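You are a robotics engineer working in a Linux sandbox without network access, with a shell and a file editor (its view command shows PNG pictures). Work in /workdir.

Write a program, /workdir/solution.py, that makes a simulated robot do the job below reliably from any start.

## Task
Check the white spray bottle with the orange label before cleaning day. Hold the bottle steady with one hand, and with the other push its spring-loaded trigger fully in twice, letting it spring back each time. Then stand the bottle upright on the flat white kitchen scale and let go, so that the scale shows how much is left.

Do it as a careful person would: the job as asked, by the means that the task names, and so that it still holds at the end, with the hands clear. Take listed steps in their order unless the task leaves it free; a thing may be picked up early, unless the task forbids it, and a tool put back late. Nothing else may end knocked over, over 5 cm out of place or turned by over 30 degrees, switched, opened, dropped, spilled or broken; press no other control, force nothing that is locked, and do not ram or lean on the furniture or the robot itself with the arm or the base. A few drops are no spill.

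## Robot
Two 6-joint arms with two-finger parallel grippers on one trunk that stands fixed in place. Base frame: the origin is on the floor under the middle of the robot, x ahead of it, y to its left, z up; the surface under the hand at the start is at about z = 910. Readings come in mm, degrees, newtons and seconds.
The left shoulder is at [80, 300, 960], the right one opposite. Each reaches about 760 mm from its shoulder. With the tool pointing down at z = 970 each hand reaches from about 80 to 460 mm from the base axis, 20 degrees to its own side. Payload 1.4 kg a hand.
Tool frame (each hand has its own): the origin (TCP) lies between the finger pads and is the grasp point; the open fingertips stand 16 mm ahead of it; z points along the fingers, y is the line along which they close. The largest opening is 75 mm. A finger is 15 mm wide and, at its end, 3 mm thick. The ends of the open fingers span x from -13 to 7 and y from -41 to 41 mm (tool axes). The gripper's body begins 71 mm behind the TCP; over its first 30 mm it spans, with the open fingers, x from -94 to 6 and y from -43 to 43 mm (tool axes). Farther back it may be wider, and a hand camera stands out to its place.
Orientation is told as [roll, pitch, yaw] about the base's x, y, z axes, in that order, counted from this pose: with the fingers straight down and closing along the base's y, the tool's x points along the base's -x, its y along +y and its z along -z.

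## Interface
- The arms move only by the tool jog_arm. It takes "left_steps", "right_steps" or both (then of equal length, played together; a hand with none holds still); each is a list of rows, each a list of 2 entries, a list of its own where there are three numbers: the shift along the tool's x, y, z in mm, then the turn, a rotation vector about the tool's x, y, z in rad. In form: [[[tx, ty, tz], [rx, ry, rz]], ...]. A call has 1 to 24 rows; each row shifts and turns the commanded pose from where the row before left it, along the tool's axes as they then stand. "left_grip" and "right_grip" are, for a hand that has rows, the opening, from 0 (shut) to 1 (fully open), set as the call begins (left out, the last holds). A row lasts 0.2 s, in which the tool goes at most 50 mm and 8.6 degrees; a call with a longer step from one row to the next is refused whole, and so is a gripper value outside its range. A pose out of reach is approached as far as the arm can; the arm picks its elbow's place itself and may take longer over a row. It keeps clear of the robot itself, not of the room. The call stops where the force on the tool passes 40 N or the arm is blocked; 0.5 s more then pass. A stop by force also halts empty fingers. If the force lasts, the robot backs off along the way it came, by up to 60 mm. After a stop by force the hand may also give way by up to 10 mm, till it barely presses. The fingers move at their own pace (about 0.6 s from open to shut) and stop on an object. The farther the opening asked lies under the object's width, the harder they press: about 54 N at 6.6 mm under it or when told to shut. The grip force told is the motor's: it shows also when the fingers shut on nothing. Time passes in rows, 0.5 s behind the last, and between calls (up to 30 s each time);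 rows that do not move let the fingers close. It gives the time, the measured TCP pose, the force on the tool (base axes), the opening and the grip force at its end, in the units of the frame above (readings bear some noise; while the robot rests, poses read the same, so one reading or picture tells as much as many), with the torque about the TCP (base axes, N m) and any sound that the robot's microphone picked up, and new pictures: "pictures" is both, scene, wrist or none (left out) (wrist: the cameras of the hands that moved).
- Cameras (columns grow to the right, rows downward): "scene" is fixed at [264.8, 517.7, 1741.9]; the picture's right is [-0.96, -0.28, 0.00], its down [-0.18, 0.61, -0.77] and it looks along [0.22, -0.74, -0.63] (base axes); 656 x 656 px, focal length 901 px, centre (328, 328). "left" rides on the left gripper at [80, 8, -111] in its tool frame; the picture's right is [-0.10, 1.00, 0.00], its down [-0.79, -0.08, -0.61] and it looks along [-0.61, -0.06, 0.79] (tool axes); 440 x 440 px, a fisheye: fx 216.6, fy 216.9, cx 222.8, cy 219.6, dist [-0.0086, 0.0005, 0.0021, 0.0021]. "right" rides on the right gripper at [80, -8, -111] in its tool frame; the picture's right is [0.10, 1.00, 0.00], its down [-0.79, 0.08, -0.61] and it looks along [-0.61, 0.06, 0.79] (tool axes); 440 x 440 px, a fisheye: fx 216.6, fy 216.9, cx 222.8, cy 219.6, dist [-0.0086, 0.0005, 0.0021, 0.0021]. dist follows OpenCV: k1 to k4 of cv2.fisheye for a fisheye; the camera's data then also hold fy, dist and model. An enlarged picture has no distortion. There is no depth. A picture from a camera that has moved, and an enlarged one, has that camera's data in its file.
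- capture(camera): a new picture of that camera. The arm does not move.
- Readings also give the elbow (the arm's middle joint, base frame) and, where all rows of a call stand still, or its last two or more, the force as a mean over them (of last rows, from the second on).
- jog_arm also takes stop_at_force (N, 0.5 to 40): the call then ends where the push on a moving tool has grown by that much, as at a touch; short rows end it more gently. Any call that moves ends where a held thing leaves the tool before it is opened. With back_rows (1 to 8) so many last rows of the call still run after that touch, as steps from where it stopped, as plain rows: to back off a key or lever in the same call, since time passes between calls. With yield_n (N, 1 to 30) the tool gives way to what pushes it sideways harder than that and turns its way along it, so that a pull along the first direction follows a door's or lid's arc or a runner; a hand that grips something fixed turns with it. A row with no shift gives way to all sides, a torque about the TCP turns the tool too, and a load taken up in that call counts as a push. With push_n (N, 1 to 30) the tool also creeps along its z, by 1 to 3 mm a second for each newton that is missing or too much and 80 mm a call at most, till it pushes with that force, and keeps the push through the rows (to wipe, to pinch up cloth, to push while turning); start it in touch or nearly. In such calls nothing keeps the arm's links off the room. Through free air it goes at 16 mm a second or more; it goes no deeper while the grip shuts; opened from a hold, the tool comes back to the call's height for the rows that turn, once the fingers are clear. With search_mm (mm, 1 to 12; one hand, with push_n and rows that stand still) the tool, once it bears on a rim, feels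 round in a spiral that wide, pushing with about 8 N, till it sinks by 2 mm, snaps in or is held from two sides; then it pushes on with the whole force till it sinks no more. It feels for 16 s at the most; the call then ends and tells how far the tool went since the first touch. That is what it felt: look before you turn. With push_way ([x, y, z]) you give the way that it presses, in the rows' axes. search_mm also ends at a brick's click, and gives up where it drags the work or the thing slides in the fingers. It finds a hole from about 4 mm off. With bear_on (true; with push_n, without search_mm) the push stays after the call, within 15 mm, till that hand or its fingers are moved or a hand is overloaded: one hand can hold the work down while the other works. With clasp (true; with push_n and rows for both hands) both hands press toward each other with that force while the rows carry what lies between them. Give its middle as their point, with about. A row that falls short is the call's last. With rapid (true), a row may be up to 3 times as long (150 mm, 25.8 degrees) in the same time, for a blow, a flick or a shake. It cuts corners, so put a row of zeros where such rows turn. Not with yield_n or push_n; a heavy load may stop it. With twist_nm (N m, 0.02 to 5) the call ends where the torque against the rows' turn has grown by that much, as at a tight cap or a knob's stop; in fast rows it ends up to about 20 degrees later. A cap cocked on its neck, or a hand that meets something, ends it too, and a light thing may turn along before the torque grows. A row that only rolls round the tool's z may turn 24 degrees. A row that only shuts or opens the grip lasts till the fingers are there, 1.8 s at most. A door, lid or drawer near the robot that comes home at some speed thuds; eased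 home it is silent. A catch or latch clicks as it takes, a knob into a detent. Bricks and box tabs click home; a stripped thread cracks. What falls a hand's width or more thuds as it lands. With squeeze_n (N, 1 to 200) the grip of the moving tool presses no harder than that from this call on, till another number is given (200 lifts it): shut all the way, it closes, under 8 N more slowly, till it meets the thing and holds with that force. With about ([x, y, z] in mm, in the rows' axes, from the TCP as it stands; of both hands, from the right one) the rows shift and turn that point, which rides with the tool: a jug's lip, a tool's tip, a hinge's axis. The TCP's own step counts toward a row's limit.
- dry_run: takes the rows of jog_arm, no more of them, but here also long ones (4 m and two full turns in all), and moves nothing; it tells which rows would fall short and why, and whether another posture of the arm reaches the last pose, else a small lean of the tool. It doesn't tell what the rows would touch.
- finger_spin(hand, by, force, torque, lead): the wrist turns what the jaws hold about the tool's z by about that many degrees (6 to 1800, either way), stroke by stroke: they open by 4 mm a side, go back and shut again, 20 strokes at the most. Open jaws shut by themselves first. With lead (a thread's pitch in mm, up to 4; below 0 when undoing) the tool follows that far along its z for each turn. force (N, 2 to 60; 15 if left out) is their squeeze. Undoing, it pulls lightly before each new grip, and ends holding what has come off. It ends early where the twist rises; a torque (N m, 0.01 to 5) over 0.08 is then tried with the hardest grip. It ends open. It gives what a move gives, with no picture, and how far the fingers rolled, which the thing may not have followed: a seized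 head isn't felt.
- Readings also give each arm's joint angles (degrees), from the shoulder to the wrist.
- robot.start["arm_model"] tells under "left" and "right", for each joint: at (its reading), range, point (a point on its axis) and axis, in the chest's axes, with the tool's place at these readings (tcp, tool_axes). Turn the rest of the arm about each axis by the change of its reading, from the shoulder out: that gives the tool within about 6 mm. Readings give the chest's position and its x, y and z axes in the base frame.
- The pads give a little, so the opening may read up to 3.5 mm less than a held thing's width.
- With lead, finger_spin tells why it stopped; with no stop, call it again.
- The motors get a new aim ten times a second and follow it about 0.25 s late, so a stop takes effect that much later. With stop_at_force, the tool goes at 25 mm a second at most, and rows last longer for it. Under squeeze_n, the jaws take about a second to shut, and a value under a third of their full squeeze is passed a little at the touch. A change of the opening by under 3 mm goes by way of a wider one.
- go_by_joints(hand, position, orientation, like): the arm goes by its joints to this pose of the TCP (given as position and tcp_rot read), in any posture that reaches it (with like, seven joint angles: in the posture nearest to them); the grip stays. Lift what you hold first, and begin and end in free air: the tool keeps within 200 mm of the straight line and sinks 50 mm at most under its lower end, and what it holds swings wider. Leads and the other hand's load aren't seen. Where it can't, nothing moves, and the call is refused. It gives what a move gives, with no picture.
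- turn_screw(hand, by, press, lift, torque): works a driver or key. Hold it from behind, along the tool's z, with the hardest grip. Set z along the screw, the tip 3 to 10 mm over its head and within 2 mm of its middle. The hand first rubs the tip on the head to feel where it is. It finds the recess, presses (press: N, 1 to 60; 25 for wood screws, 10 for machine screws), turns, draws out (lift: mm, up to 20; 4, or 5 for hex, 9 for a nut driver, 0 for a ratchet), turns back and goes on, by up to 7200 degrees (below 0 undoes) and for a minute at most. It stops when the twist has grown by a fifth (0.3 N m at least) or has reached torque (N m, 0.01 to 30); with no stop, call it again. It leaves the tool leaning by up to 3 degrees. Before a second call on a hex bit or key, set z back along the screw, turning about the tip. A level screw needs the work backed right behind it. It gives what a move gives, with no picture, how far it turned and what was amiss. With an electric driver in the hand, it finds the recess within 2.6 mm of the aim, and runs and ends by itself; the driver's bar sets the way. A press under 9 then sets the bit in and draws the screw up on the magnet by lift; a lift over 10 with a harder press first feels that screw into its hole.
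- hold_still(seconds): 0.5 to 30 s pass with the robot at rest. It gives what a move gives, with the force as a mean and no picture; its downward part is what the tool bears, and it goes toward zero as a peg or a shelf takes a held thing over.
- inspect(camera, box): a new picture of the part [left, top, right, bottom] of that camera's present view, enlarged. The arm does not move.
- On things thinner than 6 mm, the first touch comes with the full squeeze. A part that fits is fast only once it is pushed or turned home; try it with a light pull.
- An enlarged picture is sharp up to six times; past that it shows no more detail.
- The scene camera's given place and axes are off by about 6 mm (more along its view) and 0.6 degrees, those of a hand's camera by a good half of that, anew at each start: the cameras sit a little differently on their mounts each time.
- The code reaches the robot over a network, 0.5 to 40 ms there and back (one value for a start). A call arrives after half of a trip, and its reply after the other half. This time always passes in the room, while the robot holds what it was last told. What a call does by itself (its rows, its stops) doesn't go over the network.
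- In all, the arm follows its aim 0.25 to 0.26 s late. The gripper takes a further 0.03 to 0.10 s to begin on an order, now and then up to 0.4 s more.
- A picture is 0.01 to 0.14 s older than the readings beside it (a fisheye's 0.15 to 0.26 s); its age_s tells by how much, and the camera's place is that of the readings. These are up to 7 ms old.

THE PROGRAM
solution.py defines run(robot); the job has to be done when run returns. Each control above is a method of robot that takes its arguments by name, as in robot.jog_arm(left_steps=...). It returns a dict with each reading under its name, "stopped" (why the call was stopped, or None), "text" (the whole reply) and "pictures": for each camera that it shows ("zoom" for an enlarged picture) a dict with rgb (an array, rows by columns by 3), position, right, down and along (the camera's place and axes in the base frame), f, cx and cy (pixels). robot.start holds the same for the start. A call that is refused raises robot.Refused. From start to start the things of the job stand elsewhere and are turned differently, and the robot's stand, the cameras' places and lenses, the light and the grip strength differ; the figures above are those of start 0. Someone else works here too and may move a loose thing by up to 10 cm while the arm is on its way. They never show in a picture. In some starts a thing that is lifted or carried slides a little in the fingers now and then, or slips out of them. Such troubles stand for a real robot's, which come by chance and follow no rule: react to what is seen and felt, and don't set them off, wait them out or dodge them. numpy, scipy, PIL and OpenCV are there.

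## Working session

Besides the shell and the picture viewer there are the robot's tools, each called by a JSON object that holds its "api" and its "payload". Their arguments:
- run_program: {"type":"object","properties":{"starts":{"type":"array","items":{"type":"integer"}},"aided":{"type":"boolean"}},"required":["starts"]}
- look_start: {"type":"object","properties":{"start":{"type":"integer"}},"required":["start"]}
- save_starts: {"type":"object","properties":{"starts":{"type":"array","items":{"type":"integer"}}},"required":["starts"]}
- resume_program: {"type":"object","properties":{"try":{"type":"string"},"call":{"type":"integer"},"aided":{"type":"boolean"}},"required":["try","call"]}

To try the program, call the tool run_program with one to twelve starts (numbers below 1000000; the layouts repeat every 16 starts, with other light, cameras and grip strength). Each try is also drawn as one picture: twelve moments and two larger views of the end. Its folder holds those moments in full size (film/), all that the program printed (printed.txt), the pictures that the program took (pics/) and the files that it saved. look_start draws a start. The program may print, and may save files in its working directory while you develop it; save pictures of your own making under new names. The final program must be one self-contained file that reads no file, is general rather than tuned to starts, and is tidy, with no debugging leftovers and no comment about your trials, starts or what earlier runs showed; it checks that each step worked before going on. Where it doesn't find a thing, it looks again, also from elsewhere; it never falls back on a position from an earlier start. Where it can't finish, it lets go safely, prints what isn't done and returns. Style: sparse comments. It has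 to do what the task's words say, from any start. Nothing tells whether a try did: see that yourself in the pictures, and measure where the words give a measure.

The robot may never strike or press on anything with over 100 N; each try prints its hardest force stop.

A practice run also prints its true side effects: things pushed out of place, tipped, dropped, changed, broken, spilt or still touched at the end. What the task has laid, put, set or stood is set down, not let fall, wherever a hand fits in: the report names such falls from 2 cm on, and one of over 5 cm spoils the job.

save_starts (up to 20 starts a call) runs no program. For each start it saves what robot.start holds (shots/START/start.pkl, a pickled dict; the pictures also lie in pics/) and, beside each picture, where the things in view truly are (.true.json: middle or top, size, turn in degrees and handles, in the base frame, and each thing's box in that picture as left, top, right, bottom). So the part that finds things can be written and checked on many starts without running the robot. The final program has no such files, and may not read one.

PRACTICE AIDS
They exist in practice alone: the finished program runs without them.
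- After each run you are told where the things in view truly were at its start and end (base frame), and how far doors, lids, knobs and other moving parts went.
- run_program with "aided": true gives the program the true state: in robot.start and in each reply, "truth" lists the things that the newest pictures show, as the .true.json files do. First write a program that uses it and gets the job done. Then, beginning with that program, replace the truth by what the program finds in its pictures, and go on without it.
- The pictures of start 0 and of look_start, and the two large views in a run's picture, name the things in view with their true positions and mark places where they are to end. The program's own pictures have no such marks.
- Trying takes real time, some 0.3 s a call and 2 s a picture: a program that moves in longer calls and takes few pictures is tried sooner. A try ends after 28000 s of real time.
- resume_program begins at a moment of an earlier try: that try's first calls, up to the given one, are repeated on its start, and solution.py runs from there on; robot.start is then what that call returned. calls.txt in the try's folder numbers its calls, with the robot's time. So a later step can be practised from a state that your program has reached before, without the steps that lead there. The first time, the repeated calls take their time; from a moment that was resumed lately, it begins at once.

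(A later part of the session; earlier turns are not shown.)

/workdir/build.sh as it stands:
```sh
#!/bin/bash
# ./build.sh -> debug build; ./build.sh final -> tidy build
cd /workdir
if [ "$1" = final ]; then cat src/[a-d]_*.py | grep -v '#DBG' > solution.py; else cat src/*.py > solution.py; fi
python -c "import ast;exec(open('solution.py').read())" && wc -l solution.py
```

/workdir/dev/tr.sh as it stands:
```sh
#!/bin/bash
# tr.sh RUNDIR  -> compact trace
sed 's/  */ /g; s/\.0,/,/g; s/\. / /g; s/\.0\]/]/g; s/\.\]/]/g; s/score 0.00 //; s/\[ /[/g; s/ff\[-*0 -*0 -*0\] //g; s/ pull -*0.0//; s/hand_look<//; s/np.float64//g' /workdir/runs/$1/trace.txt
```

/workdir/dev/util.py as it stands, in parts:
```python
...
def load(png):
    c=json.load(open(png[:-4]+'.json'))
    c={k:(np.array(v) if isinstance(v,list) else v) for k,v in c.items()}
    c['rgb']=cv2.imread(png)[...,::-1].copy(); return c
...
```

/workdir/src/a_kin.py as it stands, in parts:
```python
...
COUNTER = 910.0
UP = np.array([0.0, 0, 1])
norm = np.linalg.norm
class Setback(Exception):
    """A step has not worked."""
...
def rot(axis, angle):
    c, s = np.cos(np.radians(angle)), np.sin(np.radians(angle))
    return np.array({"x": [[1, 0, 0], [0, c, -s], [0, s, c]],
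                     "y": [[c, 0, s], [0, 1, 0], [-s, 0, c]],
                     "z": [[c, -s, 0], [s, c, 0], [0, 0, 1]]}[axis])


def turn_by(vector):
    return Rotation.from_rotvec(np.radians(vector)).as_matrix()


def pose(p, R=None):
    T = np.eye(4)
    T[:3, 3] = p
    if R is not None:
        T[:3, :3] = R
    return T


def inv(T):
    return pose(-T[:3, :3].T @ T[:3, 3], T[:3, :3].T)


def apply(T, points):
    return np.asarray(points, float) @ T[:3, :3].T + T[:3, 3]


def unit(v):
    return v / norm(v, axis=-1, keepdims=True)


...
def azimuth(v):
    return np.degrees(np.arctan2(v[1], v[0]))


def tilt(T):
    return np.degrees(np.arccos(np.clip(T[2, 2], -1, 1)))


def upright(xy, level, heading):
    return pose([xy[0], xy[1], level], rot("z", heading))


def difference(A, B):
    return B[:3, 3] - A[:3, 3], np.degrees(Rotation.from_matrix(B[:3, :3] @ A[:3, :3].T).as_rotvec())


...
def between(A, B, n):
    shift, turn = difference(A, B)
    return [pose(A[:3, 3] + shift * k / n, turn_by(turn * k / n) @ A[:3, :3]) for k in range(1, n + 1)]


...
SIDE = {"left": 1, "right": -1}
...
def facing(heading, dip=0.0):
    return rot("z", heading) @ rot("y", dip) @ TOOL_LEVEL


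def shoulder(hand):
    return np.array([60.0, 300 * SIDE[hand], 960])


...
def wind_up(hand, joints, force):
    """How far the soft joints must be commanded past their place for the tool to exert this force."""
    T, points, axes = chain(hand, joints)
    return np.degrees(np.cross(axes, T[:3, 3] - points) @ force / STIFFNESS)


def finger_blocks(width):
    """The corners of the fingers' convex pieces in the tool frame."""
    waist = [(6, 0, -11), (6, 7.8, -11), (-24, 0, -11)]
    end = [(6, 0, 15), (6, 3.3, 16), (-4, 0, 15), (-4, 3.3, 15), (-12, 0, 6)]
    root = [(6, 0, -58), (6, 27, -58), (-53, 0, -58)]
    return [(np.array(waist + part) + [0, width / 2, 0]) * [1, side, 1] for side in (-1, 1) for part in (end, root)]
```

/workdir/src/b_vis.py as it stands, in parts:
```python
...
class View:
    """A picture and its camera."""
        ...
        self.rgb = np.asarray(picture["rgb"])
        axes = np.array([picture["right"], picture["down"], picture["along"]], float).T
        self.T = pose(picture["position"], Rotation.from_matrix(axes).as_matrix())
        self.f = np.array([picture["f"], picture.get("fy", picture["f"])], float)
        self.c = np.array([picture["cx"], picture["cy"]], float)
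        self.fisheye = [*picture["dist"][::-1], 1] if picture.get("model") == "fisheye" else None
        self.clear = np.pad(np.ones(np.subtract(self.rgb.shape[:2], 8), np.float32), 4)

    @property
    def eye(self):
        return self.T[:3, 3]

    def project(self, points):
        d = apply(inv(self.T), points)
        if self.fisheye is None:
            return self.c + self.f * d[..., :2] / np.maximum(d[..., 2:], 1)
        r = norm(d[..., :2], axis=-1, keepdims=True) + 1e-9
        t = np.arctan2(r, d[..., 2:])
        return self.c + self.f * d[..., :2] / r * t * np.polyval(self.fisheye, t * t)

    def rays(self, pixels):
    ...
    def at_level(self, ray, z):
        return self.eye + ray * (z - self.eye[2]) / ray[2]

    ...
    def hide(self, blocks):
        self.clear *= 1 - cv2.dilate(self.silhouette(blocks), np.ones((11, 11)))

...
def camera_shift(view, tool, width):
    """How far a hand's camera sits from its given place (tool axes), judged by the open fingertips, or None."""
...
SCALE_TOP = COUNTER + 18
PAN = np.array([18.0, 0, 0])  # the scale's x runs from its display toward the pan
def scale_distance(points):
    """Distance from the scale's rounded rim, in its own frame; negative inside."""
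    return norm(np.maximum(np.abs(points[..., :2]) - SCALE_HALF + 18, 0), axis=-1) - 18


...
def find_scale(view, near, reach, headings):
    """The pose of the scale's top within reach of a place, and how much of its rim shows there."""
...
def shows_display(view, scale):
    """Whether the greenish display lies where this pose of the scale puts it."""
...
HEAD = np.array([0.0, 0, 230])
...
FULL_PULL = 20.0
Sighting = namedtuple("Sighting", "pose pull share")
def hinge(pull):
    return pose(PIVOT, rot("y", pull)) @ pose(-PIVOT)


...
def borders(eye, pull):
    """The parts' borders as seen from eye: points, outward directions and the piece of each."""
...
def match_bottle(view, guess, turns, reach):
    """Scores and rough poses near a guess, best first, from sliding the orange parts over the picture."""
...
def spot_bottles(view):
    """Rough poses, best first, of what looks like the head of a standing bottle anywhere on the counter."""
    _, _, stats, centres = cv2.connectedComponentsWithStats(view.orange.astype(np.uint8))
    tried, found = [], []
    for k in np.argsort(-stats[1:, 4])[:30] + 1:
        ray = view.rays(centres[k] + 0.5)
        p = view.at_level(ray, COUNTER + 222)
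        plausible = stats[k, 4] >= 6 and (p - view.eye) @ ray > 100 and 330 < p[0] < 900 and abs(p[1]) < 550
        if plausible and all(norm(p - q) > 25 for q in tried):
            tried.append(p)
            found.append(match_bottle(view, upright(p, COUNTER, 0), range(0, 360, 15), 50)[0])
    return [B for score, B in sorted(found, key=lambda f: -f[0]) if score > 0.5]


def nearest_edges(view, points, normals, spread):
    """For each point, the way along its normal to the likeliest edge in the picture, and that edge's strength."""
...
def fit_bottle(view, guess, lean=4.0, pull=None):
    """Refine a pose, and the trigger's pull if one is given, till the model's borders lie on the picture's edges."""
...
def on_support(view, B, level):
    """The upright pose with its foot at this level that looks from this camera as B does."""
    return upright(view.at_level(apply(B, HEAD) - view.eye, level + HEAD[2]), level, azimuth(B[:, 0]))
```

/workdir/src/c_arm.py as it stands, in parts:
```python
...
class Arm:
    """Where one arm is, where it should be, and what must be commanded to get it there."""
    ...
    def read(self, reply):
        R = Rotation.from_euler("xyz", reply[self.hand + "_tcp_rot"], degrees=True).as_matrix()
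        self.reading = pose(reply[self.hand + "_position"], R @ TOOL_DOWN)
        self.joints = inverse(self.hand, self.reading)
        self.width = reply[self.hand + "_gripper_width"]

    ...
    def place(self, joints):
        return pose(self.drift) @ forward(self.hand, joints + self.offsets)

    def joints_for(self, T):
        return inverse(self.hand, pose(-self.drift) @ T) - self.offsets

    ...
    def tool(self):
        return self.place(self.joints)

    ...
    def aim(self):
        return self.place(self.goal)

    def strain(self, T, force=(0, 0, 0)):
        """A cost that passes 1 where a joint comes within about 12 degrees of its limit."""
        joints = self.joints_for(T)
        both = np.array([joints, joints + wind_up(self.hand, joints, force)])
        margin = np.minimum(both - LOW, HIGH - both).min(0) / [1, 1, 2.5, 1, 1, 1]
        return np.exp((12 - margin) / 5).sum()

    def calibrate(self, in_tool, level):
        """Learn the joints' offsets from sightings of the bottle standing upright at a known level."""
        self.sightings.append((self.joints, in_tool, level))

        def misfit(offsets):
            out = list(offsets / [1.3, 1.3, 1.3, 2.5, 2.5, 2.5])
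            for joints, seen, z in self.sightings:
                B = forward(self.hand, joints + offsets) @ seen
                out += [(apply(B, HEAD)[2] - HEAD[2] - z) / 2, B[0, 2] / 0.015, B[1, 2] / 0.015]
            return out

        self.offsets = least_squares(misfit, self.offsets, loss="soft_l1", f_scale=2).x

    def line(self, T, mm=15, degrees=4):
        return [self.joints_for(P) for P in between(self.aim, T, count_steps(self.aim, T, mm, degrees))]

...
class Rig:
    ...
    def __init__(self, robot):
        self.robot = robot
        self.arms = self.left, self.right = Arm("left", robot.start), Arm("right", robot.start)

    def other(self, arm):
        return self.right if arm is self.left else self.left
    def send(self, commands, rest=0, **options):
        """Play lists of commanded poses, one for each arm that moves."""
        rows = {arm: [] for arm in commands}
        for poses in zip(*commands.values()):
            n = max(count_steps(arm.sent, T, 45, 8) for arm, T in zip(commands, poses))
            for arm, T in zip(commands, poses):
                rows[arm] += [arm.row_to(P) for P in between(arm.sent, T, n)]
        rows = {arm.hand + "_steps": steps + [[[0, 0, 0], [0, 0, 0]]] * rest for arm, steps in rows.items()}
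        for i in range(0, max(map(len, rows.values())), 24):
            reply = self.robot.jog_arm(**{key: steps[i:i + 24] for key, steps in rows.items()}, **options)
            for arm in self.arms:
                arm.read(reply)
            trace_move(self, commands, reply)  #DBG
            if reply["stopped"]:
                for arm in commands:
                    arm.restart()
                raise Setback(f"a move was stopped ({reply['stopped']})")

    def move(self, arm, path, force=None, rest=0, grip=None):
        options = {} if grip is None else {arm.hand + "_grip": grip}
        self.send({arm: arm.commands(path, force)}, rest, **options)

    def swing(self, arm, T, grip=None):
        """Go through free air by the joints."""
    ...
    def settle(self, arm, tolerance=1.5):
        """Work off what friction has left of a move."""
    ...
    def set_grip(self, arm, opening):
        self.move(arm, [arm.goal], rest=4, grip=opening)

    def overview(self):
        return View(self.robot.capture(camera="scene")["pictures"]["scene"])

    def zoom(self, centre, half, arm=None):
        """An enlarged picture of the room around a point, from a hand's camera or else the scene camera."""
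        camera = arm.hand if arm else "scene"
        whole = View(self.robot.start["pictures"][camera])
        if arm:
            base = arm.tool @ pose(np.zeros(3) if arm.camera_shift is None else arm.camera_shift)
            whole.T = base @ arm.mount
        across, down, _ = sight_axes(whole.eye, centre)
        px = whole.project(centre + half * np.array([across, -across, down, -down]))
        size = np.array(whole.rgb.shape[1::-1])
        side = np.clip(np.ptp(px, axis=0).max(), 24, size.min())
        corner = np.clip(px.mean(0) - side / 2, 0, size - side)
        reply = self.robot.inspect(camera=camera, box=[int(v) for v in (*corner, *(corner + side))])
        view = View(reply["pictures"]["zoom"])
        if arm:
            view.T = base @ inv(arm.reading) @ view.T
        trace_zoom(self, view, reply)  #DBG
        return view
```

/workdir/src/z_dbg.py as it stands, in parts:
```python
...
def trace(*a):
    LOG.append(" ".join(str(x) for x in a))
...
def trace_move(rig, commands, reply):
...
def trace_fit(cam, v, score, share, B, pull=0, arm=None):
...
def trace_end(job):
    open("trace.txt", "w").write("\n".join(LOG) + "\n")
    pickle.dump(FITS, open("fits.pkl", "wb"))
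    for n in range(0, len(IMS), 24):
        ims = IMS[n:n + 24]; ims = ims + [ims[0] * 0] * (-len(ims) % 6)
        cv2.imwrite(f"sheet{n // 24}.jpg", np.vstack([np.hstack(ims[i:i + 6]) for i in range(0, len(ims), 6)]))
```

```bash
cd /workdir && dev/tr.sh 016_start0 | tail -22 | cut -c1-230; ls runs/016_start0
```

```text
62.2 press<work_trigger r [550 -45 1114] az 71 e[0.5 -2 1.5][0.2 -0.5 -0.4] ff[4.6 13.6 4.1] F[-9 -15 -4] w0.2 l [558 -19 1097] az -90 e[-2.3 -4.6 8 ][-0.8 0.5 0.1] ff[-5 -14.7 -4.1] F[7 14 5] w29.5 | T [572, -12, 1045] phi -108 t
 !! None ['heard: click']
 #18 right work_trigger share 0.88 head[564.1 4.3 1140.5] phi -107.8 tilt 0.6 pull 20.1 neck[23.5 2.9 47.9] tip[36.4 1.8 210.5] ('Tpull', 20.0)
64.9 press<work_trigger r [547 -60 1115] az 71 e[1.6 -3.9 0.7][0.1 -0.2 -0.3] F[5 -0 0] w0.2 l [562 -14 1097] az -89 e[2.2 0.9 8.5][-1 0.2 1.2] F[5 -0 2] w29.5 | T [572, -11, 1045] phi -108 tilt 1 foot 910 sc [510, -248]
66.4 work_trigger r [542 -69 1111] az 71 e[1.3 -1.4 -3.3][0 0.3 -0.2] F[5 1 0] w0.2 | T [571, -12, 1045] phi -108 tilt 1 foot 910 sc [510, -248]
 #19 right work_trigger share 0.90 head[566.2 -2 1139.8] phi -108.6 tilt 0.4 pull 0.8 neck[23.4 -1 67.9] tip[55.5 -1.2 208 ] 
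68.1 withdraw<work_trigger r [521 -125 1115] az 71 e[-0.6 -0.5 0.7][0.1 -0.4 -0.1] F[5 1 -0] w0.2 | T [571, -12, 1045] phi -108 tilt 1 foot 910 sc [510, -248]
71.8 swing<park r [384 -301 1011] az -0 e[-1.2 -1.3 0.8][-0.1 -0.4 -0.2] F[2 1 1] w74.7 | T [571, -12, 1045] phi -108 tilt 1 foot 910 sc [510, -248]
74.6 set_grip<release l [562 -14 1097] az -89 e[2.1 0.7 8.7][-0.9 0 1.2] F[0 1 -0] w37.6 | T [573, -12, 1045] phi -108 tilt 0 foot 910 sc [510, -248]
76.3 set_grip<release l [562 -14 1097] az -89 e[2.2 0.7 8.7][-0.9 0 1.2] F[-1 -1 0] w74.2 | T [573, -12, 1045] phi -108 tilt 0 foot 910 sc [510, -248]
78.4 withdraw<release l [559 97 1092] az -90 e[-0.4 1.3 3.6][-0.2 -0.3 0.3] F[-4 -2 -1] w74.2 | T [573, -12, 1045] phi -108 tilt 0 foot 910 sc [510, -248]
82.5 swing<park l [384 302 1013] az 0 e[-1 1.7 3.1][0.2 -0.5 0.1] F[3 -1 2] w74.2 | T [573, -12, 1045] phi -108 tilt 0 foot 910 sc [510, -248]
scale [496 -252] 0 0.9
 #20 scene scene_look<locate_bottle score 0.96 share 0.96 head[559 -7.3 1151.8] phi -108.7 tilt 0.5 | T [573, -12, 1045] phi -108 tilt 0 foot 910 pull -0.0 sc [510, -248]
87.9 swing<grasp r [513 -137 1097] az 67 e[-0 0.1 -2.4][-0.1 -0.2 0.2] F[-3 -0 1] w74.7 | T [573, -12, 1045] phi -108 tilt 0 foot 910 sc [510, -248]
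 #21 right hand_search<look_standing score 0.91 share 0.94 head[567.9 -2 1137.9] phi -108.5 tilt 1.2 neck[-0.6 3.6 146.1] tip[129.9 -7.7 194.3] 
90.3 grasp<weigh r [540 -61 1097] az 67 e[0.3 -0.5 -1.3][0.1 0.2 0.2] F[-4 -1 -0] w74.7 | T [573, -12, 1045] phi -108 tilt 0 foot 910 sc [510, -248]
 #22 right look_standing share 0.95 head[565.2 -1.5 1139.3] phi -107.8 tilt 0.9 neck[3.9 0.3 64.7] tip[49 -4 193.1] 
92.3 grasp<weigh r [563 -0 1098] az 67 e[-0.6 0.6 -0.9][0 0.1 0.1] F[-4 -2 -0] w74.7 | T [573, -12, 1045] phi -108 tilt 0 foot 910 sc [510, -248]
 #23 right look_standing share 0.74 head[564.3 -1 1140.5] phi -107.2 tilt 0.8 neck[-1.9 -0.5 0.4] tip[-15 0.9 193.7] 
94.7 set_grip<grasp r [563 0 1097] az 68 e[-0.2 0.9 -1.5][0.2 0.5 0 ] F[-4 -1 0] w29.6 | T [572, -12, 1045] phi -108 tilt 0 foot 910 sc [510, -248]
 #24 right check_hold share 0.49 head[562.8 -1.1 1146.1] phi -106.9 tilt 2.5 neck[-8.1 0.3 1.7] tip[-14.6 1.7 186.8] 
calls.txt
film
film.png
fits.pkl
pics
printed.txt
sheet0.jpg
sheet1.jpg
solution.py
trace.txt
```

```bash
cd /workdir && cat > dev/f1.py <<'E'
import sys,pickle
exec(open('src/a_kin.py').read());exec(open('src/b_vis.py').read())
ims=[]
for a in sys.argv[2:]:
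    r,k=a.split(':');f=pickle.load(open(f'runs/{r}/fits.pkl','rb'))[int(k)]
    rgb=cv2.imdecode(f['jpg'],1);T=f['T']
    v=View(dict(rgb=rgb,position=T[:3,3],right=T[:3,0],down=T[:3,1],along=T[:3,2],f=f['f'][0],cx=f['c'][0],cy=f['c'][1]))
    if f['tool'] is not None: v.hide([apply(f['tool'],b) for b in finger_blocks(f['width'])])
    im=rgb[...,::-1].copy()
    P,N,o=borders(apply(inv(f['B']),v.eye),f['pull'])
    gap,st=nearest_edges(v,apply(f['B'],P),N@f['B'][:3,:3].T,0.4*(0.7+norm(P-HEAD,axis=1)/70))
    for p,g in zip(v.project(apply(f['B'],P)),(abs(gap)<.7)&(st>.3)): cv2.circle(im,tuple(int(q) for q in p),1,(0,255,0) if g else (255,0,255),-1)
    cv2.drawContours(im,cv2.findContours(v.clear.astype(np.uint8),cv2.RETR_LIST,cv2.CHAIN_APPROX_SIMPLE)[0],-1,(255,128,0),1)
    ims.append(cv2.resize(im,(500,500),interpolation=cv2.INTER_AREA))
ims+=[ims[0]*0]*(-len(ims)%3 if len(ims)>3 else 0)
cv2.imwrite(sys.argv[1],np.vstack([np.hstack(ims[i:i+3]) for i in range(0,len(ims),3)]))
E
python dev/f1.py /tmp/a.png 016_start0:22 016_start0:23 016_start0:24
```

```text
(no output)
```

View /tmp/a.png

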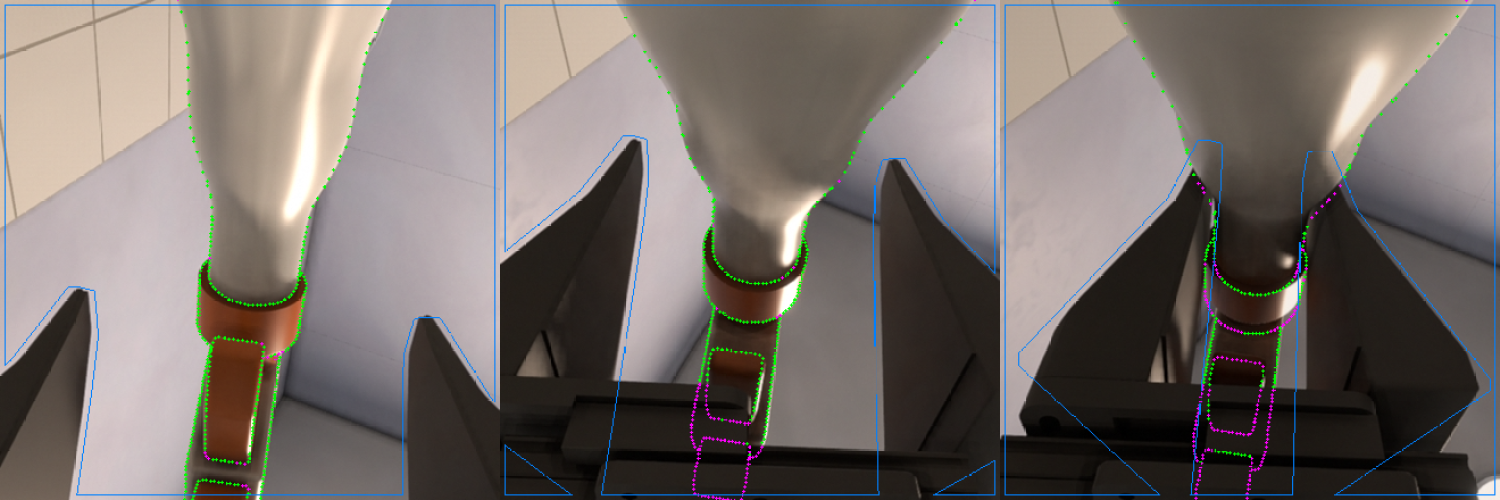

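```bash
cd /workdir && cat > dev/f2.py <<'E'
import sys,pickle,glob
exec(open('src/a_kin.py').read());exec(open('src/b_vis.py').read());np.set_printoptions(precision=1,suppress=True,linewidth=200)
def mk(f):
    rgb=cv2.imdecode(f['jpg'],1);T=f['T']
    return View(dict(rgb=rgb,position=T[:3,3],right=T[:3,0],down=T[:3,1],along=T[:3,2],f=f['f'][0],cx=f['c'][0],cy=f['c'][1]))
if __name__=='__main__':
    F=pickle.load(open('runs/016_start0/fits.pkl','rb'))
    for k,pts in ((23,[(20,372),(180,378),(180,400),(250,402),(300,450)]),(24,[(80,383),(380,390),(200,425),(200,447)])):
        f=F[k];v=mk(f);s=v.rgb.shape[0]/500
        for p in pts:
            e=apply(inv(f['tool']),v.eye);r=f['tool'][:3,:3].T@v.rays(np.array(p)*s)
            print(p,e+r*(6-e[0])/r[0],e+r*(-58-e[2])/r[2],e+r*(-71-e[2])/r[2])
E
python dev/f2.py
```

```text
(20, 372) [  6.  -42.  -60.5] [  2.  -43.8 -58. ] [ 22.9 -34.3 -71. ]
(180, 378) [  6.  -14.4 -59.9] [  3.  -14.7 -58. ] [ 23.7 -12.4 -71. ]
(180, 400) [  6.  -13.8 -64.1] [ -4.6 -14.9 -58. ] [ 18.  -12.5 -71. ]
(250, 402) [  6.   -1.7 -63.8] [ -3.9  -1.3 -58. ] [ 18.5  -2.3 -71. ]
(300, 450) [  6.    6.7 -71.6] [-22.2  10.9 -58. ] [  4.7   6.9 -71. ]
(80, 383) [  6.  -31.1 -62. ] [ -0.6 -33.1 -58. ] [ 20.9 -26.4 -71. ]
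(380, 390) [  6.   21.7 -60.2] [  2.5  22.9 -58. ] [ 23.3  15.9 -71. ]
(200, 425) [  6.   -9.8 -68.4] [-13.8 -10.8 -58. ] [ 11.   -9.5 -71. ]
(200, 447) [  6.   -9.4 -71.9] [-23.  -10.7 -58. ] [  4.   -9.5 -71. ]
```

```bash
cd /workdir && python - <<'E'
p='src/a_kin.py'; s=open(p).read()
a=s.index("def finger_blocks")
s=s[:a]+'''def hand_blocks(width):
    """The corners of the gripper's convex pieces in the tool frame."""
    waist = [(6, 0, -11), (6, 7.8, -11), (-24, 0, -11)]
    end = [(6, 0, 15), (6, 3.3, 16), (-4, 0, 15), (-4, 3.3, 15), (-12, 0, 6)]
    root = [(6, 0, -58), (6, 27, -58), (-53, 0, -58)]
    rack = np.array([(x, y, z) for x in (6, -50) for y in (-50, 50) for z in (-60, -110)])
    return [(np.array(waist + part) + [0, width / 2, 0]) * [1, side, 1]
            for side in (-1, 1) for part in (end, root)] + [rack]
'''
open(p,'w').write(s)
p='src/b_vis.py'; s=open(p).read()
s=s.replace("finger_blocks","hand_blocks")
a=s.index("        p = view.at_level(ray, COUNTER + 222)"); b=s.index("    return [B for score, B in sorted(found")
s=s[:a]+'''        steep = ray[2] < -0.4
        for p in [view.at_level(ray, COUNTER + 222)] if steep else view.eye + np.outer(np.geomspace(200, 750, 9), ray):
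            plausible = 330 < p[0] < 900 and abs(p[1]) < 550 and abs(p[2] - COUNTER - 222) < 80
            if stats[k, 4] >= 6 and plausible and (p - view.eye) @ ray > 100 and all(norm(p - q) > 25 for q in tried):
                tried.append(p)
                found.append(match_bottle(view, upright(p, p[2] - 222, 0), range(0, 360, 15), 50)[0])
'''+s[b:]
open(p,'w').write(s)
p='src/c_arm.py'; s=open(p).read()
s=s.replace('''    def calibrate(self''','''    def overbend(self, T, force):
        """A cost that passes 1 where a steady force bends the arm so far that it would count as blocked."""
        joints = self.joints_for(T)
        bend, _ = difference(self.place(joints), self.place(joints + wind_up(self.hand, joints, force)))
        return np.exp((norm(bend) - 25 - 4 * norm(force)) / 8)

    def calibrate(self''')
s=s.replace('''Arm("right", robot.start)
''','''Arm("right", robot.start)
        self.clicks = 0
''')
s=s.replace('''            trace_move(self, commands, reply)  #DBG
''','''            self.clicks += "heard: click" in reply["text"]
            trace_move(self, commands, reply)  #DBG
''')
s=s.replace('''    def overview(self):
        return View(self.robot.capture(camera="scene")["pictures"]["scene"])
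''','''    def overview(self, arm=None):
        camera = arm.hand if arm else "scene"
        view = View(self.robot.capture(camera=camera)["pictures"][camera])
        if arm:
            view.T = arm.camera
        return view
''')
s=s.replace('''            base = arm.tool @ pose(np.zeros(3) if arm.camera_shift is None else arm.camera_shift)
            whole.T = base @ arm.mount
''','''            whole.T = arm.camera
''')
s=s.replace("view.T = base @ inv(arm.reading) @ view.T","view.T = arm.camera @ inv(arm.reading @ arm.mount) @ view.T")
s=s.replace('''    def strain(self''','''    @property
    def camera(self):
        return self.tool @ pose(np.zeros(3) if self.camera_shift is None else self.camera_shift) @ self.mount

    def strain(self''')
open(p,'w').write(s)
E
cat > src/d_job.py <<'E'


# ---------------------------------------------------------------- the job

ATTEMPTS = 8
STANDOFF = 130.0
NECK = np.array([0.0, 0, 189])
WEIGHT = 8.2
CLEARANCE = 28.0
TRIGGER_FACE = np.array([45.0, 0, 211])
FINGERTIP = np.array([-4.0, 0, 16])
PUSH = np.array([-0.96, 0, 0.27])  # square to the trigger's face at half its travel
PUSH_FORCES = (15, 18, 21)


def park_pose(arm):
    return pose([385, 300 * SIDE[arm.hand], 1010], facing(0, 33))


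def lookout_pose(arm):
    return pose([340, 215 * SIDE[arm.hand], 1080], facing(-20 * SIDE[arm.hand], 65))


def hand_pose(point, heading, gap, on_tool):
    """The tool, nearly level, with one of its points a gap short of a point in the room."""
    R = facing(heading, -10 * (1 - gap / STANDOFF))
    return pose(point - gap * facing(heading)[:, 2] - R @ on_tool, R)


def grip_pose(B, angle, gap=0.0):
    """The neck between the pads; at angle 0 the hand comes from behind the bottle, at 180 from the nozzle."""
    return hand_pose(apply(B, NECK), azimuth(B[:, 0]) + angle, gap, [0, 0, 0])


def push_pose(B, angle, gap=0.0, pull=0.0):
    return hand_pose(apply(B @ hinge(pull), TRIGGER_FACE), azimuth(B[:, 0]) + angle, gap, FINGERTIP)


def cheapest(options):
    return min(options, key=lambda option: option[0])


class Job(Rig):
    def __init__(self, robot):
        super().__init__(robot)
        self.scale = None
        self.seen = None  # the bottle where a hand's camera saw it last
        self.holder = None
        self.held = None  # the bottle in the holder's tool frame
        self.pushes = 0

    # Finding things

    def locate_scale(self, arm=None):
        """Update the scale's pose if the scene camera, or else a hand's camera, shows it."""
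        view = self.overview(arm)
        camera, found = view.T, []
        for pitch in range(-6, 7, 2) if arm else [0]:
            view.T = camera @ pose([0, 0, 0], rot("x", pitch))
            rough, _ = find_scale(view, (600, -50), (250, 450), range(-90, 90, 6))
            scale, share = find_scale(view, rough[:2, 3], (20, 20), azimuth(rough[:, 0]) + np.arange(-4, 5, 2))
            turned = scale @ pose([0, 0, 0], rot("z", 180))
            found += [(-share - 0.15 * shows_display(view, S), S) for S in (scale, turned)]
        doubt, scale = cheapest(found)
        trace("scale", scale[:2, 3], round(azimuth(scale[:, 0])), round(share, 2), round(-doubt, 2))  #DBG
        if doubt < -0.55:
            self.scale = scale
        return doubt < -0.55

    def off_scale(self, points):
        return scale_distance(apply(inv(self.scale), points))

    def level_under(self, B):
        return SCALE_TOP if self.scale is not None and self.off_scale(B[:3, 3]) < 0 else COUNTER

    def scene_look(self, guess):
        """The upright bottle near a guess as the scene camera sees it, or None."""
        view = self.zoom(apply(guess, HEAD), 85)
        score, B = match_bottle(view, guess, range(-180, 180, 10), 50)[0]
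        B, _, share = fit_bottle(view, B, lean=1.5)
        trace_fit("scene", view, score, share, B)  #DBG
        if score < 0.7 or share < 0.5 or tilt(B) > 8:
            return None
        return on_support(view, B, self.level_under(on_support(view, B, SCALE_TOP)))

    def locate_bottle(self, arm=None):
        for guess in spot_bottles(self.overview(arm))[:4]:
            try:
                B = self.look_standing(arm, guess, self.level_under(guess), True) if arm else self.scene_look(guess)
            except Setback:
                continue
            if B is not None:
                return upright(apply(B, NECK), self.level_under(B), azimuth(B[:, 0]))
        return None

    def survey(self):
        """Find the scale and the standing bottle, if need be with the arms elsewhere and by their cameras."""
        scale_found, B = self.locate_scale(), self.locate_bottle()
        for arm in (self.right, self.left):
            if scale_found and B is not None:
                break
            self.swing(arm, lookout_pose(arm))
            for camera in (None, arm):
                scale_found = scale_found or self.locate_scale(camera)
                B = self.locate_bottle(camera) if B is None else B
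            self.park(arm)
        if not scale_found or B is None:
            raise Setback("no standing bottle was found" if scale_found else "the scale was not found")
        return B

    def hand_view(self, arm, guess, half, height=205):
        view = self.zoom(apply(guess, height * UP), half, arm)
        view.hide([apply(arm.tool, block) for block in hand_blocks(arm.width)])
        return view

    def accept(self, sighting):
        if sighting.share < 0.55:
            raise Setback("the bottle is not where it was")
        self.seen = sighting.pose
        return sighting

    def hand_search(self, arm, guess):
        """The bottle as a hand's camera sees it, from a guess that may be some centimetres and degrees off."""
        _, guess = match_bottle(self.hand_view(arm, guess, 130), guess, (-15, 0, 15), 70)[0]
        view = self.hand_view(arm, guess, 85)
        centre = apply(guess, HEAD)
        seen = Sighting(guess, 0, 0)
        for roll in (0, -4, 4, -8, 8):
            rolled = pose(centre, turn_by(roll * unit(centre - view.eye))) @ pose(-centre) @ guess
            for score, B in match_bottle(view, rolled, range(-20, 21, 10), 20)[:2]:
                if score > 0.5 and seen.share < 0.85:
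                    seen = max(seen, fit_bottle(view, B), key=lambda s: s.share)
        trace_fit(arm.hand, view, score, seen.share, seen.pose, seen.pull, arm)  #DBG
        return self.accept(seen)

    def hand_look(self, arm, guess, pull=None):
        view = self.hand_view(arm, guess, 90, 180) if arm is self.holder else self.hand_view(arm, guess, 70)
        seen = fit_bottle(view, guess, pull=pull)
        if seen.share < 0.75:
            for score, B in match_bottle(view, guess, range(-30, 31, 10), 30)[:3]:
                seen = max(seen, fit_bottle(view, B, pull=pull), key=lambda s: s.share)
        trace_fit(arm.hand, view, 0, seen.share, seen.pose, seen.pull, arm)  #DBG
        return self.accept(seen)

    def look_standing(self, arm, guess, level, first=False):
        if arm.camera_shift is None and arm.width > 70:
            arm.camera_shift = camera_shift(self.zoom(arm.tool[:3, 3], 75, arm), arm.tool, arm.width)
            trace("camera", arm.hand, arm.camera_shift)  #DBG
        seen = (self.hand_search if first else self.hand_look)(arm, guess).pose
        if tilt(seen) > (7 if arm.sightings else 15):
            raise Setback("the bottle does not stand upright")
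        in_tool = inv(arm.tool) @ seen
        arm.calibrate(in_tool, level)
        return arm.tool @ in_tool

    # Planning

    def best_grip(self, arm, B, front):
        """The cost and angle of the easiest grip on the neck, from the nozzle's side or from behind."""
        side = SIDE[arm.hand]
        angles = [(180 + a, a / 9) for a in range(-20, 21, 5)] if front else \
            [(side * a, (a - 15) / 25) for a in range(-15, 46, 5)]
        return cheapest((odd ** 2 + arm.strain(grip_pose(B, a), WEIGHT * UP) + arm.strain(grip_pose(B, a, STANDOFF)), a)
                        for a, odd in angles)

    def best_push(self, arm, B):
        force = 18 * B[:3, :3] @ PUSH

        def cost(angle):
            T = push_pose(B, angle)
            return arm.strain(T, force) + arm.overbend(T, force) + arm.strain(push_pose(B, angle, 80))

        return cheapest((((angle - 180) / 14) ** 2 + cost(angle), angle) for angle in range(155, 206, 5))

    def work_place(self, front):
        """Where the held bottle should stand for the other hand to grip it (front) or else to push its trigger."""
        arm, other = self.holder, self.other(self.holder)

        def cost(B):
            T, force = B @ inv(self.held), -18 * B[:3, :3] @ PUSH
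            if front:
                return arm.strain(T, WEIGHT * UP) + self.best_grip(other, B, False)[0]
            return arm.strain(T, force) + arm.overbend(T, force) + self.best_push(other, B)[0]

        here = self.bottle
        options = [(cost(here) - 1.5, None)]
        for x in (520, 560):
            for y in range(-60, 181, 40):
                if self.off_scale([x, y, 0]) > 85:
                    for heading in range(90, 131, 10):
                        B = upright((x, y), COUNTER, -SIDE[arm.hand] * heading * (-1 if front else 1))
                        options.append((cost(B) + norm(B[:2, 3] - here[:2, 3]) / 300, B))
        trace("work", options[0][0], cheapest(options)[0])  #DBG
        return cheapest(options)[1]

    def on_pan(self):
        """Where the held bottle should stand on the scale: turned no more than keeps the wrist before the robot."""
        arm, pan = self.holder, apply(self.scale, PAN)
        ahead, now = azimuth(pan - shoulder(arm.hand)), azimuth(arm.tool[:, 2])
        widest = np.clip(np.degrees((pan[1] + 400) / 280), ahead + 5, ahead + 50)
        return upright(pan, SCALE_TOP, azimuth(self.bottle[:, 0]) + np.clip(now, ahead, widest) - now)

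    # Handling the bottle

    @property
    def bottle(self):
        return self.holder.tool @ self.held

    def park(self, arm):
        """Back away from the bottle, then open the hand and bring it out of the way."""
        if norm(difference(arm.aim, park_pose(arm))[0]) < 30 and arm.width > 70:
            return
        heading = azimuth(arm.aim[:, 2])
        if self.seen is not None and norm(self.seen[:2, 3] - arm.aim[:2, 3]) < 110:
            back = 115 - (apply(self.seen, NECK) - arm.aim[:3, 3]) @ facing(heading)[:, 2]
            self.move(arm, arm.line(pose(arm.aim[:3, 3] - back * facing(heading)[:, 2], facing(heading, -3))))
        if arm.aim[2, 3] < 990:
            self.move(arm, arm.line(pose((1000 - arm.aim[2, 3]) * UP) @ arm.aim, 30))
        self.swing(arm, park_pose(arm), grip=1)

    def grasp(self, arm, start, angle):
        level = start[2, 3]
        self.swing(arm, grip_pose(start, angle, STANDOFF), grip=1)
        B = self.look_standing(arm, start, level, first=True)
        for gap in (65, 0, 0, 0):
            self.move(arm, arm.line(grip_pose(B, angle, gap)), rest=2)
            self.settle(arm, 5 if gap else 2.5)
            B = self.look_standing(arm, B, level)
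            if norm(apply(inv(arm.tool) @ B, NECK)) < 3:
                break
        self.holder, self.held = arm, inv(arm.tool) @ B
        self.set_grip(arm, 0)
        self.check_hold()

    def check_hold(self):
        """See how the bottle sits in the fingers, and where the scene camera has it."""
        arm = self.holder
        if not 18 < arm.width < 45:
            raise Setback("the bottle's neck is not between the fingers")
        self.held = inv(arm.tool) @ self.hand_look(arm, self.bottle).pose
        seen = self.scene_look(self.bottle)
        if seen is not None:
            arm.drift = arm.drift + (apply(seen, HEAD) - apply(self.bottle, HEAD)) * [1, 1, 0]
        trace("drift", arm.drift, "offsets", arm.offsets)  #DBG

    def hop(self, target):
        """Lift, carry and set down in one sweep, as the soft arm counts as blocked if it halts under this load."""
        arm, B = self.holder, self.bottle
        level = self.level_under(B)
        start = upright(apply(B, NECK), level, azimuth(B[:, 0]))
        shift, turn = difference(start, target)
        crossing = self.off_scale(np.linspace(start[:3, 3], target[:3, 3], 20)).min() < 70
        top = (SCALE_TOP if crossing else COUNTER) + CLEARANCE
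        rows = np.arange(1, 19)
        heights = np.interp(rows, [0, 3, 15, 18], [level, top, top, target[2, 3]])
        shares = np.interp(rows, [2, 4, 14, 16], [0, 0.07, 0.93, 1])
        path = [arm.joints_for(upright(start[:3, 3] + s * shift, z, azimuth(B[:, 0]) + s * turn[2]) @ inv(self.held))
                for s, z in zip(shares, heights)]
        self.move(arm, [arm.goal] * 2, 0.35 * WEIGHT * UP)
        commands = arm.commands([arm.goal] * 2, WEIGHT * UP) + arm.commands(path)
        arm.lead, arm.trim = np.zeros(6), np.zeros(6)
        self.send({arm: commands + arm.commands([arm.goal] * 4, np.zeros(3))})

    def stand_at(self, choose, tolerance):
        """Carry the bottle till it stands flat at the place that choose gives for the scale as last seen."""
        for _ in range(5):
            self.locate_scale()
            target = choose()
            if target is None or norm(target[:2, 3] - self.bottle[:2, 3]) < tolerance and tilt(self.bottle) < 7:
                return
            self.hop(target)
            self.check_hold()
        raise Setback("the bottle has not come to stand where it should")

    def release(self):
        arm = self.holder
        self.set_grip(arm, 0.5)
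        self.set_grip(arm, 1)
        self.seen, self.holder = self.bottle, None
        self.park(arm)

    def let_go(self):
        """From any state, shed all force, open the hands and bring them clear."""
        if any(arm.force.any() for arm in self.arms):
            self.send({arm: arm.commands([arm.goal] * 6, np.zeros(3)) for arm in self.arms})
        for arm in self.arms:
            if arm is not self.holder:
                self.park(arm)
        if self.holder:
            self.release()

    # The steps of the job

    def hold_for_pushing(self):
        """Get the bottle into one hand, gripped from behind, with its trigger toward the other hand."""
        for _ in range(3):
            B = self.survey()
            options = []
            for arm in self.arms:
                for front in (False, True):
                    cost, angle = self.best_grip(arm, B, front)
                    options.append((cost + 4 * front + 0.7 * ((arm is self.right) == front), arm, front, angle))
            trace("grips", [(round(float(min(c, 99)), 1), a.hand, f, g) for c, a, f, g in options])  #DBG
            _, arm, front, angle = cheapest(options)
            self.grasp(arm, B, angle)
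            self.stand_at(lambda: self.work_place(front), 0)
            if not front:
                return
            self.release()
        raise Setback("the bottle could not be turned to be held from behind")

    def press(self, pusher, B, angle, force, pull=0.0):
        """Move the fingertips along the trigger's way while both arms build up or shed opposite forces."""
        push = force * B[:3, :3] @ PUSH
        path = [pusher.joints_for(T) for T in between(pusher.aim, push_pose(B, angle, 0, pull), 8)]
        self.send({pusher: pusher.commands(path, push),
                   self.holder: self.holder.commands([self.holder.goal] * 8, -push * [1.08, 1.08, 1])}, rest=2)

    def push_once(self, pusher, B, angle):
        for _ in range(4):
            self.move(pusher, pusher.line(push_pose(B, angle, 8), 8), rest=2)
            self.settle(pusher, 2.5)
            B = self.hand_look(pusher, B).pose
            if norm(difference(pusher.tool, push_pose(B, angle, 8))[0]) < 3:
                break
        self.move(pusher, pusher.line(push_pose(B, angle), 3))
        clicks = self.clicks
        try:
            for force in PUSH_FORCES:
                self.press(pusher, B, angle, force, FULL_PULL)
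                pull = self.hand_look(pusher, B, pull=17).pull
                if pull > FULL_PULL - 1:
                    break
        except Setback:
            self.pushes += self.clicks > clicks
            raise
        self.pushes += pull > FULL_PULL - 2.5
        self.press(pusher, B, angle, 0)
        self.move(pusher, pusher.line(push_pose(B, angle, 12), 6), rest=2)
        seen = self.hand_look(pusher, B, pull=0)
        if pull <= FULL_PULL - 2.5 or seen.pull > 4:
            raise Setback("the trigger did not go fully in and spring back")
        return seen.pose

    def work_trigger(self):
        self.hold_for_pushing()
        pusher, B = self.other(self.holder), self.bottle
        _, angle = self.best_push(pusher, B)
        level = self.level_under(B)
        self.swing(pusher, push_pose(B, angle, 80), grip=1)
        B = self.look_standing(pusher, B, level, first=True)
        self.move(pusher, pusher.line(push_pose(B, angle, 25)), rest=2)
        B = self.look_standing(pusher, B, level)
        self.set_grip(pusher, 0)
        while self.pushes < 2:
            B = self.push_once(pusher, B, angle)
        self.park(pusher)

    def stands_on_pan(self, B):
        trace("on pan", apply(inv(self.scale), B[:3, 3]) - PAN)  #DBG
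        return norm(apply(inv(self.scale), B[:3, 3]) - PAN) < 22

    def weigh(self):
        arm = self.right
        if self.holder is self.left:
            self.release()
        if self.holder:
            self.check_hold()
        else:
            B = self.survey()
            if self.stands_on_pan(B):
                return
            self.grasp(arm, B, cheapest(self.best_grip(arm, B, front) for front in (False, True))[1])
        self.stand_at(self.on_pan, 14)
        self.release()
        if not self.stands_on_pan(self.survey()):
            raise Setback("the bottle does not stand in the middle of the scale")


def run(robot):
    job = Job(robot)
    try:  #DBG
        run2(robot, job)  #DBG
    finally:  #DBG
        trace_end(job)  #DBG
def run2(robot, job):  #DBG
    for attempt in range(ATTEMPTS + 1):
        try:
            job.let_go()
            if attempt == ATTEMPTS:
                break
            if job.pushes < 2:
                job.work_trigger()
            job.weigh()
            print("Done: the trigger was pushed twice and the bottle stands on the scale.")
            return
        except (Setback, robot.Refused) as why:
            print(f"Setback: {why}")
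            trace("SETBACK", why)  #DBG
    print(f"Not done: the trigger was pushed {job.pushes} of 2 times, and the bottle is not seen standing on the scale.")
E
./build.sh
```

```text
1090 solution.py
```

{"api": "run_program", "payload": {"starts": [0,4,13,15], "aided": true}}

```text
start 0: the program ran to its end; ended at 102 s after 82 calls; force stops 0; side effects: none; picture: runs/019_start0/film.png
truly, at the start (base frame, mm): spray bottle middle [589.0, -2.0, 1045.0], turned 98.0 degrees; spray bottle trigger middle [595.0, -39.0, 1135.0], turned to -0.0 degrees (shut 0.0, open 20.0); kitchen scale pan top [528.0, -248.0, 928.0], turned -90.0 degrees; kitchen scale middle [510.0, -248.0, 919.0], turned -90.0 degrees; kitchen scale tare button middle [424.0, -303.0, 929.0], slid to -0.0 (shut 0.0, open 2.0); laundry detergent middle [810.0, -330.0, 1051.0], turned -98.0 degrees; measuring jug middle [750.0, -78.0, 982.0], turned -120.0 degrees; lid middle [810.0, -330.0, 1176.0], turned -98.0 degrees; washing machine soap drawer middle [475.0, 44.0, 770.0], slid to 0.0 (shut 0.0, open 200.0)
truly, at the end (base frame, mm): spray bottle middle [515.0, -245.0, 1063.0], turned 37.0 degrees; spray bottle trigger middle [486.0, -267.0, 1153.0], turned to -0.0 degrees (shut 0.0, open 20.0); kitchen scale pan top [528.0, -248.0, 928.0], turned -90.0 degrees; kitchen scale tare button middle [424.0, -303.0, 929.0], slid to -0.0 (shut 0.0, open 2.0); kitchen scale middle [510.0, -248.0, 919.0], turned -90.0 degrees; washing machine program dial middle [384.0, -137.0, 776.0], turned to 0.0 degrees (shut 0.0, open 315.0); washing machine soap drawer middle [475.0, 44.0, 770.0], slid to 0.0 (shut 0.0, open 200.0); laundry detergent middle [810.0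, -330.0, 1051.0], turned -98.0 degrees; measuring jug middle [750.0, -78.0, 982.0], turned -120.0 degrees; lid middle [810.0, -330.0, 1176.0], turned -98.0 degrees
truly, parts that move: spray bottle trigger turns from 0 (shut) to 20 (open) degrees: -0 at the start, -0 to 20 on the way, -0 at the end; kitchen scale tare button slides from 0 (shut) to 2 (open) mm: -0 at the start, -0 to -0 on the way, -0 at the end; washing machine soap drawer slides from 0 (shut) to 200 (open) mm: 0 at the start, 0 to 0 on the way, 0 at the end; washer inlet tap turns from 0 (shut) to 90 (open) degrees: 90 at the start, 90 to 90 on the way, 90 at the end; washer mains rocker turns from -7 (shut) to 7 (open) degrees: 7 at the start, 7 to 7 on the way, 7 at the end; washing machine program dial turns from 0 (shut) to 315 (open) degrees: 0 at the start, 0 to 0 on the way, 0 at the end
Done: the trigger was pushed twice and the bottle stands on the scale.

start 4: the program ran to its end; ended at 107 s after 87 calls; force stops 0; side effects: none; picture: runs/019_start4/film.png
truly, at the start (base frame, mm): spray bottle middle [583.0, 139.0, 1045.0], turned -1.0 degrees; spray bottle trigger middle [546.0, 140.0, 1135.0], turned to -0.0 degrees (shut 0.0, open 20.0); kitchen scale pan top [578.0, -155.0, 928.0], turned -90.0 degrees; washing machine power button middle [442.0, -342.0, 760.0], slid to -0.0 (shut 0.0, open 2.0); kitchen scale tare button middle [474.0, -210.0, 929.0], slid to -0.0 (shut 0.0, open 2.0); washing machine program dial middle [434.0, -187.0, 776.0], turned to 0.0 degrees (shut 0.0, open 315.0); washing machine start button middle [442.0, -447.0, 760.0], slid to -0.0 (shut 0.0, open 2.0); kitchen scale middle [560.0, -155.0, 919.0], turned -90.0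 degrees; washing machine soap drawer middle [525.0, -6.0, 770.0], slid to 0.0 (shut 0.0, open 200.0)
truly, at the end (base frame, mm): spray bottle middle [574.0, -149.0, 1063.0], turned -104.0 degrees; spray bottle trigger middle [582.0, -114.0, 1153.0], turned to -0.0 degrees (shut 0.0, open 20.0); kitchen scale pan top [578.0, -155.0, 928.0], turned -90.0 degrees; kitchen scale tare button middle [474.0, -210.0, 929.0], slid to -0.0 (shut 0.0, open 2.0); kitchen scale middle [560.0, -155.0, 919.0], turned -90.0 degrees; washing machine power button middle [442.0, -342.0, 760.0], slid to -0.0 (shut 0.0, open 2.0); washing machine program dial middle [434.0, -187.0, 776.0], turned to 0.0 degrees (shut 0.0, open 315.0); washing machine start button middle [442.0, -447.0, 760.0], slid to -0.0 (shut 0.0, open 2.0); washing machine soap drawer middle [525.0, -6.0, 770.0], slid to 0.0 (shut 0.0, open 200.0)
truly, parts that move: spray bottle trigger turns from 0 (shut) to 20 (open) degrees: -0 at the start, -0 to 20 on the way, -0 at the end; washing machine power button slides from 0 (shut) to 2 (open) mm: -0 at the start, -0 to -0 on the way, -0 at the end; kitchen scale tare button slides from 0 (shut) to 2 (open) mm: -0 at the start, -0 to -0 on the way, -0 at the end; washing machine program dial turns from 0 (shut) to 315 (open) degrees: 0 at the start, 0 to 0 on the way, 0 at the end; washing machine start button slides from 0 (shut) to 2 (open) mm: -0 at the start, -0 to -0 on the way, -0 at the end; washing machine soap drawer slides from 0 (shut) to 200 (open) mm: 0 at the start, 0 to 0 on the way, 0 at the end; washer mains rocker turns from -7 (shut) to 7 (open) degrees: 7 at the start, 7 to 7 on the way, 7 at the end; washer inlet tap turns from 0 (shut) to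 90 (open) degrees: 90 at the start, 90 to 90 on the way, 90 at the end
Done: the trigger was pushed twice and the bottle stands on the scale.

start 13: the program ran to its end; ended at 136 s after 113 calls; force stops 0; side effects: none; picture: runs/019_start13/film.png
truly, at the start (base frame, mm): spray bottle middle [583.0, 35.0, 1045.0], turned 35.0 degrees; spray bottle trigger middle [553.0, 13.0, 1135.0], turned to -0.0 degrees (shut 0.0, open 20.0); kitchen scale pan top [578.0, -256.0, 928.0], turned -90.0 degrees; kitchen scale tare button middle [474.0, -311.0, 929.0], slid to -0.0 (shut 0.0, open 2.0); washing machine power button middle [442.0, -292.0, 760.0], slid to -0.0 (shut 0.0, open 2.0); washing machine start button middle [442.0, -397.0, 760.0], slid to -0.0 (shut 0.0, open 2.0); washing machine program dial middle [434.0, -137.0, 776.0], turned to 0.0 degrees (shut 0.0, open 315.0); kitchen scale middle [560.0, -256.0, 919.0], turned -90.0 degrees; washing machine soap drawer middle [525.0, 44.0, 770.0], slid to 0.0 (shut 0.0, open 200.0)
truly, at the end (base frame, mm): spray bottle middle [580.0, -256.0, 1063.0], turned 30.0 degrees; spray bottle trigger middle [548.0, -275.0, 1153.0], turned to -0.0 degrees (shut 0.0, open 20.0); kitchen scale pan top [578.0, -256.0, 928.0], turned -90.0 degrees; kitchen scale tare button middle [474.0, -311.0, 929.0], slid to -0.0 (shut 0.0, open 2.0); kitchen scale middle [560.0, -256.0, 919.0], turned -90.0 degrees; washing machine power button middle [442.0, -292.0, 760.0], slid to -0.0 (shut 0.0, open 2.0); washing machine start button middle [442.0, -397.0, 760.0], slid to -0.0 (shut 0.0, open 2.0); washing machine program dial middle [434.0, -137.0, 776.0], turned to 0.0 degrees (shut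 0.0, open 315.0); washing machine soap drawer middle [525.0, 44.0, 770.0], slid to 0.0 (shut 0.0, open 200.0)
truly, parts that move: spray bottle trigger turns from 0 (shut) to 20 (open) degrees: -0 at the start, -0 to 20 on the way, -0 at the end; kitchen scale tare button slides from 0 (shut) to 2 (open) mm: -0 at the start, -0 to -0 on the way, -0 at the end; washing machine power button slides from 0 (shut) to 2 (open) mm: -0 at the start, -0 to -0 on the way, -0 at the end; washing machine start button slides from 0 (shut) to 2 (open) mm: -0 at the start, -0 to -0 on the way, -0 at the end; washing machine program dial turns from 0 (shut) to 315 (open) degrees: 0 at the start, 0 to 0 on the way, 0 at the end; washing machine soap drawer slides from 0 (shut) to 200 (open) mm: 0 at the start, 0 to 0 on the way, 0 at the end; washer inlet tap turns from 0 (shut) to 90 (open) degrees: 90 at the start, 90 to 90 on the way, 90 at the end; washer mains rocker turns from -7 (shut) to 7 (open) degrees: 7 at the start, 7 to 7 on the way, 7 at the end
Done: the trigger was pushed twice and the bottle stands on the scale.

start 15: the program ran to its end; ended at 80 s after 68 calls; force stops 0; side effects: none; picture: runs/019_start15/film.png
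truly, at the start (base frame, mm): spray bottle middle [690.0, 41.0, 1045.0], turned -94.0 degrees; spray bottle trigger middle [693.0, 78.0, 1135.0], turned to -0.0 degrees (shut 0.0, open 20.0); kitchen scale pan top [617.0, -150.0, 928.0], turned -90.0 degrees; washing machine power button middle [442.0, -292.0, 760.0], slid to -0.0 (shut 0.0, open 2.0); washing machine start button middle [442.0, -397.0, 760.0], slid to -0.0 (shut 0.0, open 2.0); kitchen scale tare button middle [513.0, -205.0, 929.0], slid to -0.0 (shut 0.0, open 2.0); washing machine program dial middle [434.0, -137.0, 776.0], turned to 0.0 degrees (shut 0.0, open 315.0); kitchen scale middle [599.0, -150.0, 919.0], turned -90.0 degrees; washing machine soap drawer middle [525.0, 44.0, 770.0], slid to 0.0 (shut 0.0, open 200.0)
truly, at the end (base frame, mm): spray bottle middle [620.0, -150.0, 1063.0], turned -87.0 degrees; spray bottle trigger middle [618.0, -114.0, 1153.0], turned to -0.0 degrees (shut 0.0, open 20.0); kitchen scale pan top [617.0, -150.0, 928.0], turned -90.0 degrees; kitchen scale tare button middle [513.0, -205.0, 929.0], slid to -0.0 (shut 0.0, open 2.0); washing machine power button middle [442.0, -292.0, 760.0], slid to -0.0 (shut 0.0, open 2.0); washing machine start button middle [442.0, -397.0, 760.0], slid to -0.0 (shut 0.0, open 2.0); kitchen scale middle [599.0, -150.0, 919.0], turned -90.0 degrees; washing machine program dial middle [434.0, -137.0, 776.0], turned to 0.0 degrees (shut 0.0, open 315.0); washing machine soap drawer middle [525.0, 44.0, 770.0], slid to 0.0 (shut 0.0, open 200.0)
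truly, parts that move: spray bottle trigger turns from 0 (shut) to 20 (open) degrees: -0 at the start, -0 to 20 on the way, -0 at the end; washing machine power button slides from 0 (shut) to 2 (open) mm: -0 at the start, -0 to -0 on the way, -0 at the end; washing machine start button slides from 0 (shut) to 2 (open) mm: -0 at the start, -0 to -0 on the way, -0 at the end; kitchen scale tare button slides from 0 (shut) to 2 (open) mm: -0 at the start, -0 to -0 on the way, -0 at the end; washing machine program dial turns from 0 (shut) to 315 (open) degrees: 0 at the start, 0 to 0 on the way, 0 at the end; washing machine soap drawer slides from 0 (shut) to 200 (open) mm: 0 at the start, 0 to 0 on the way, 0 at the end; washer inlet tap turns from 0 (shut) to 90 (open) degrees: 90 at the start, 90 to 90 on the way, 90 at the end; washer mains rocker turns from -7 (shut) to 7 (open) degrees: 7 at the start, 7 to 7 on the way, 7 at the end
Done: the trigger was pushed twice and the bottle stands on the scale.
```

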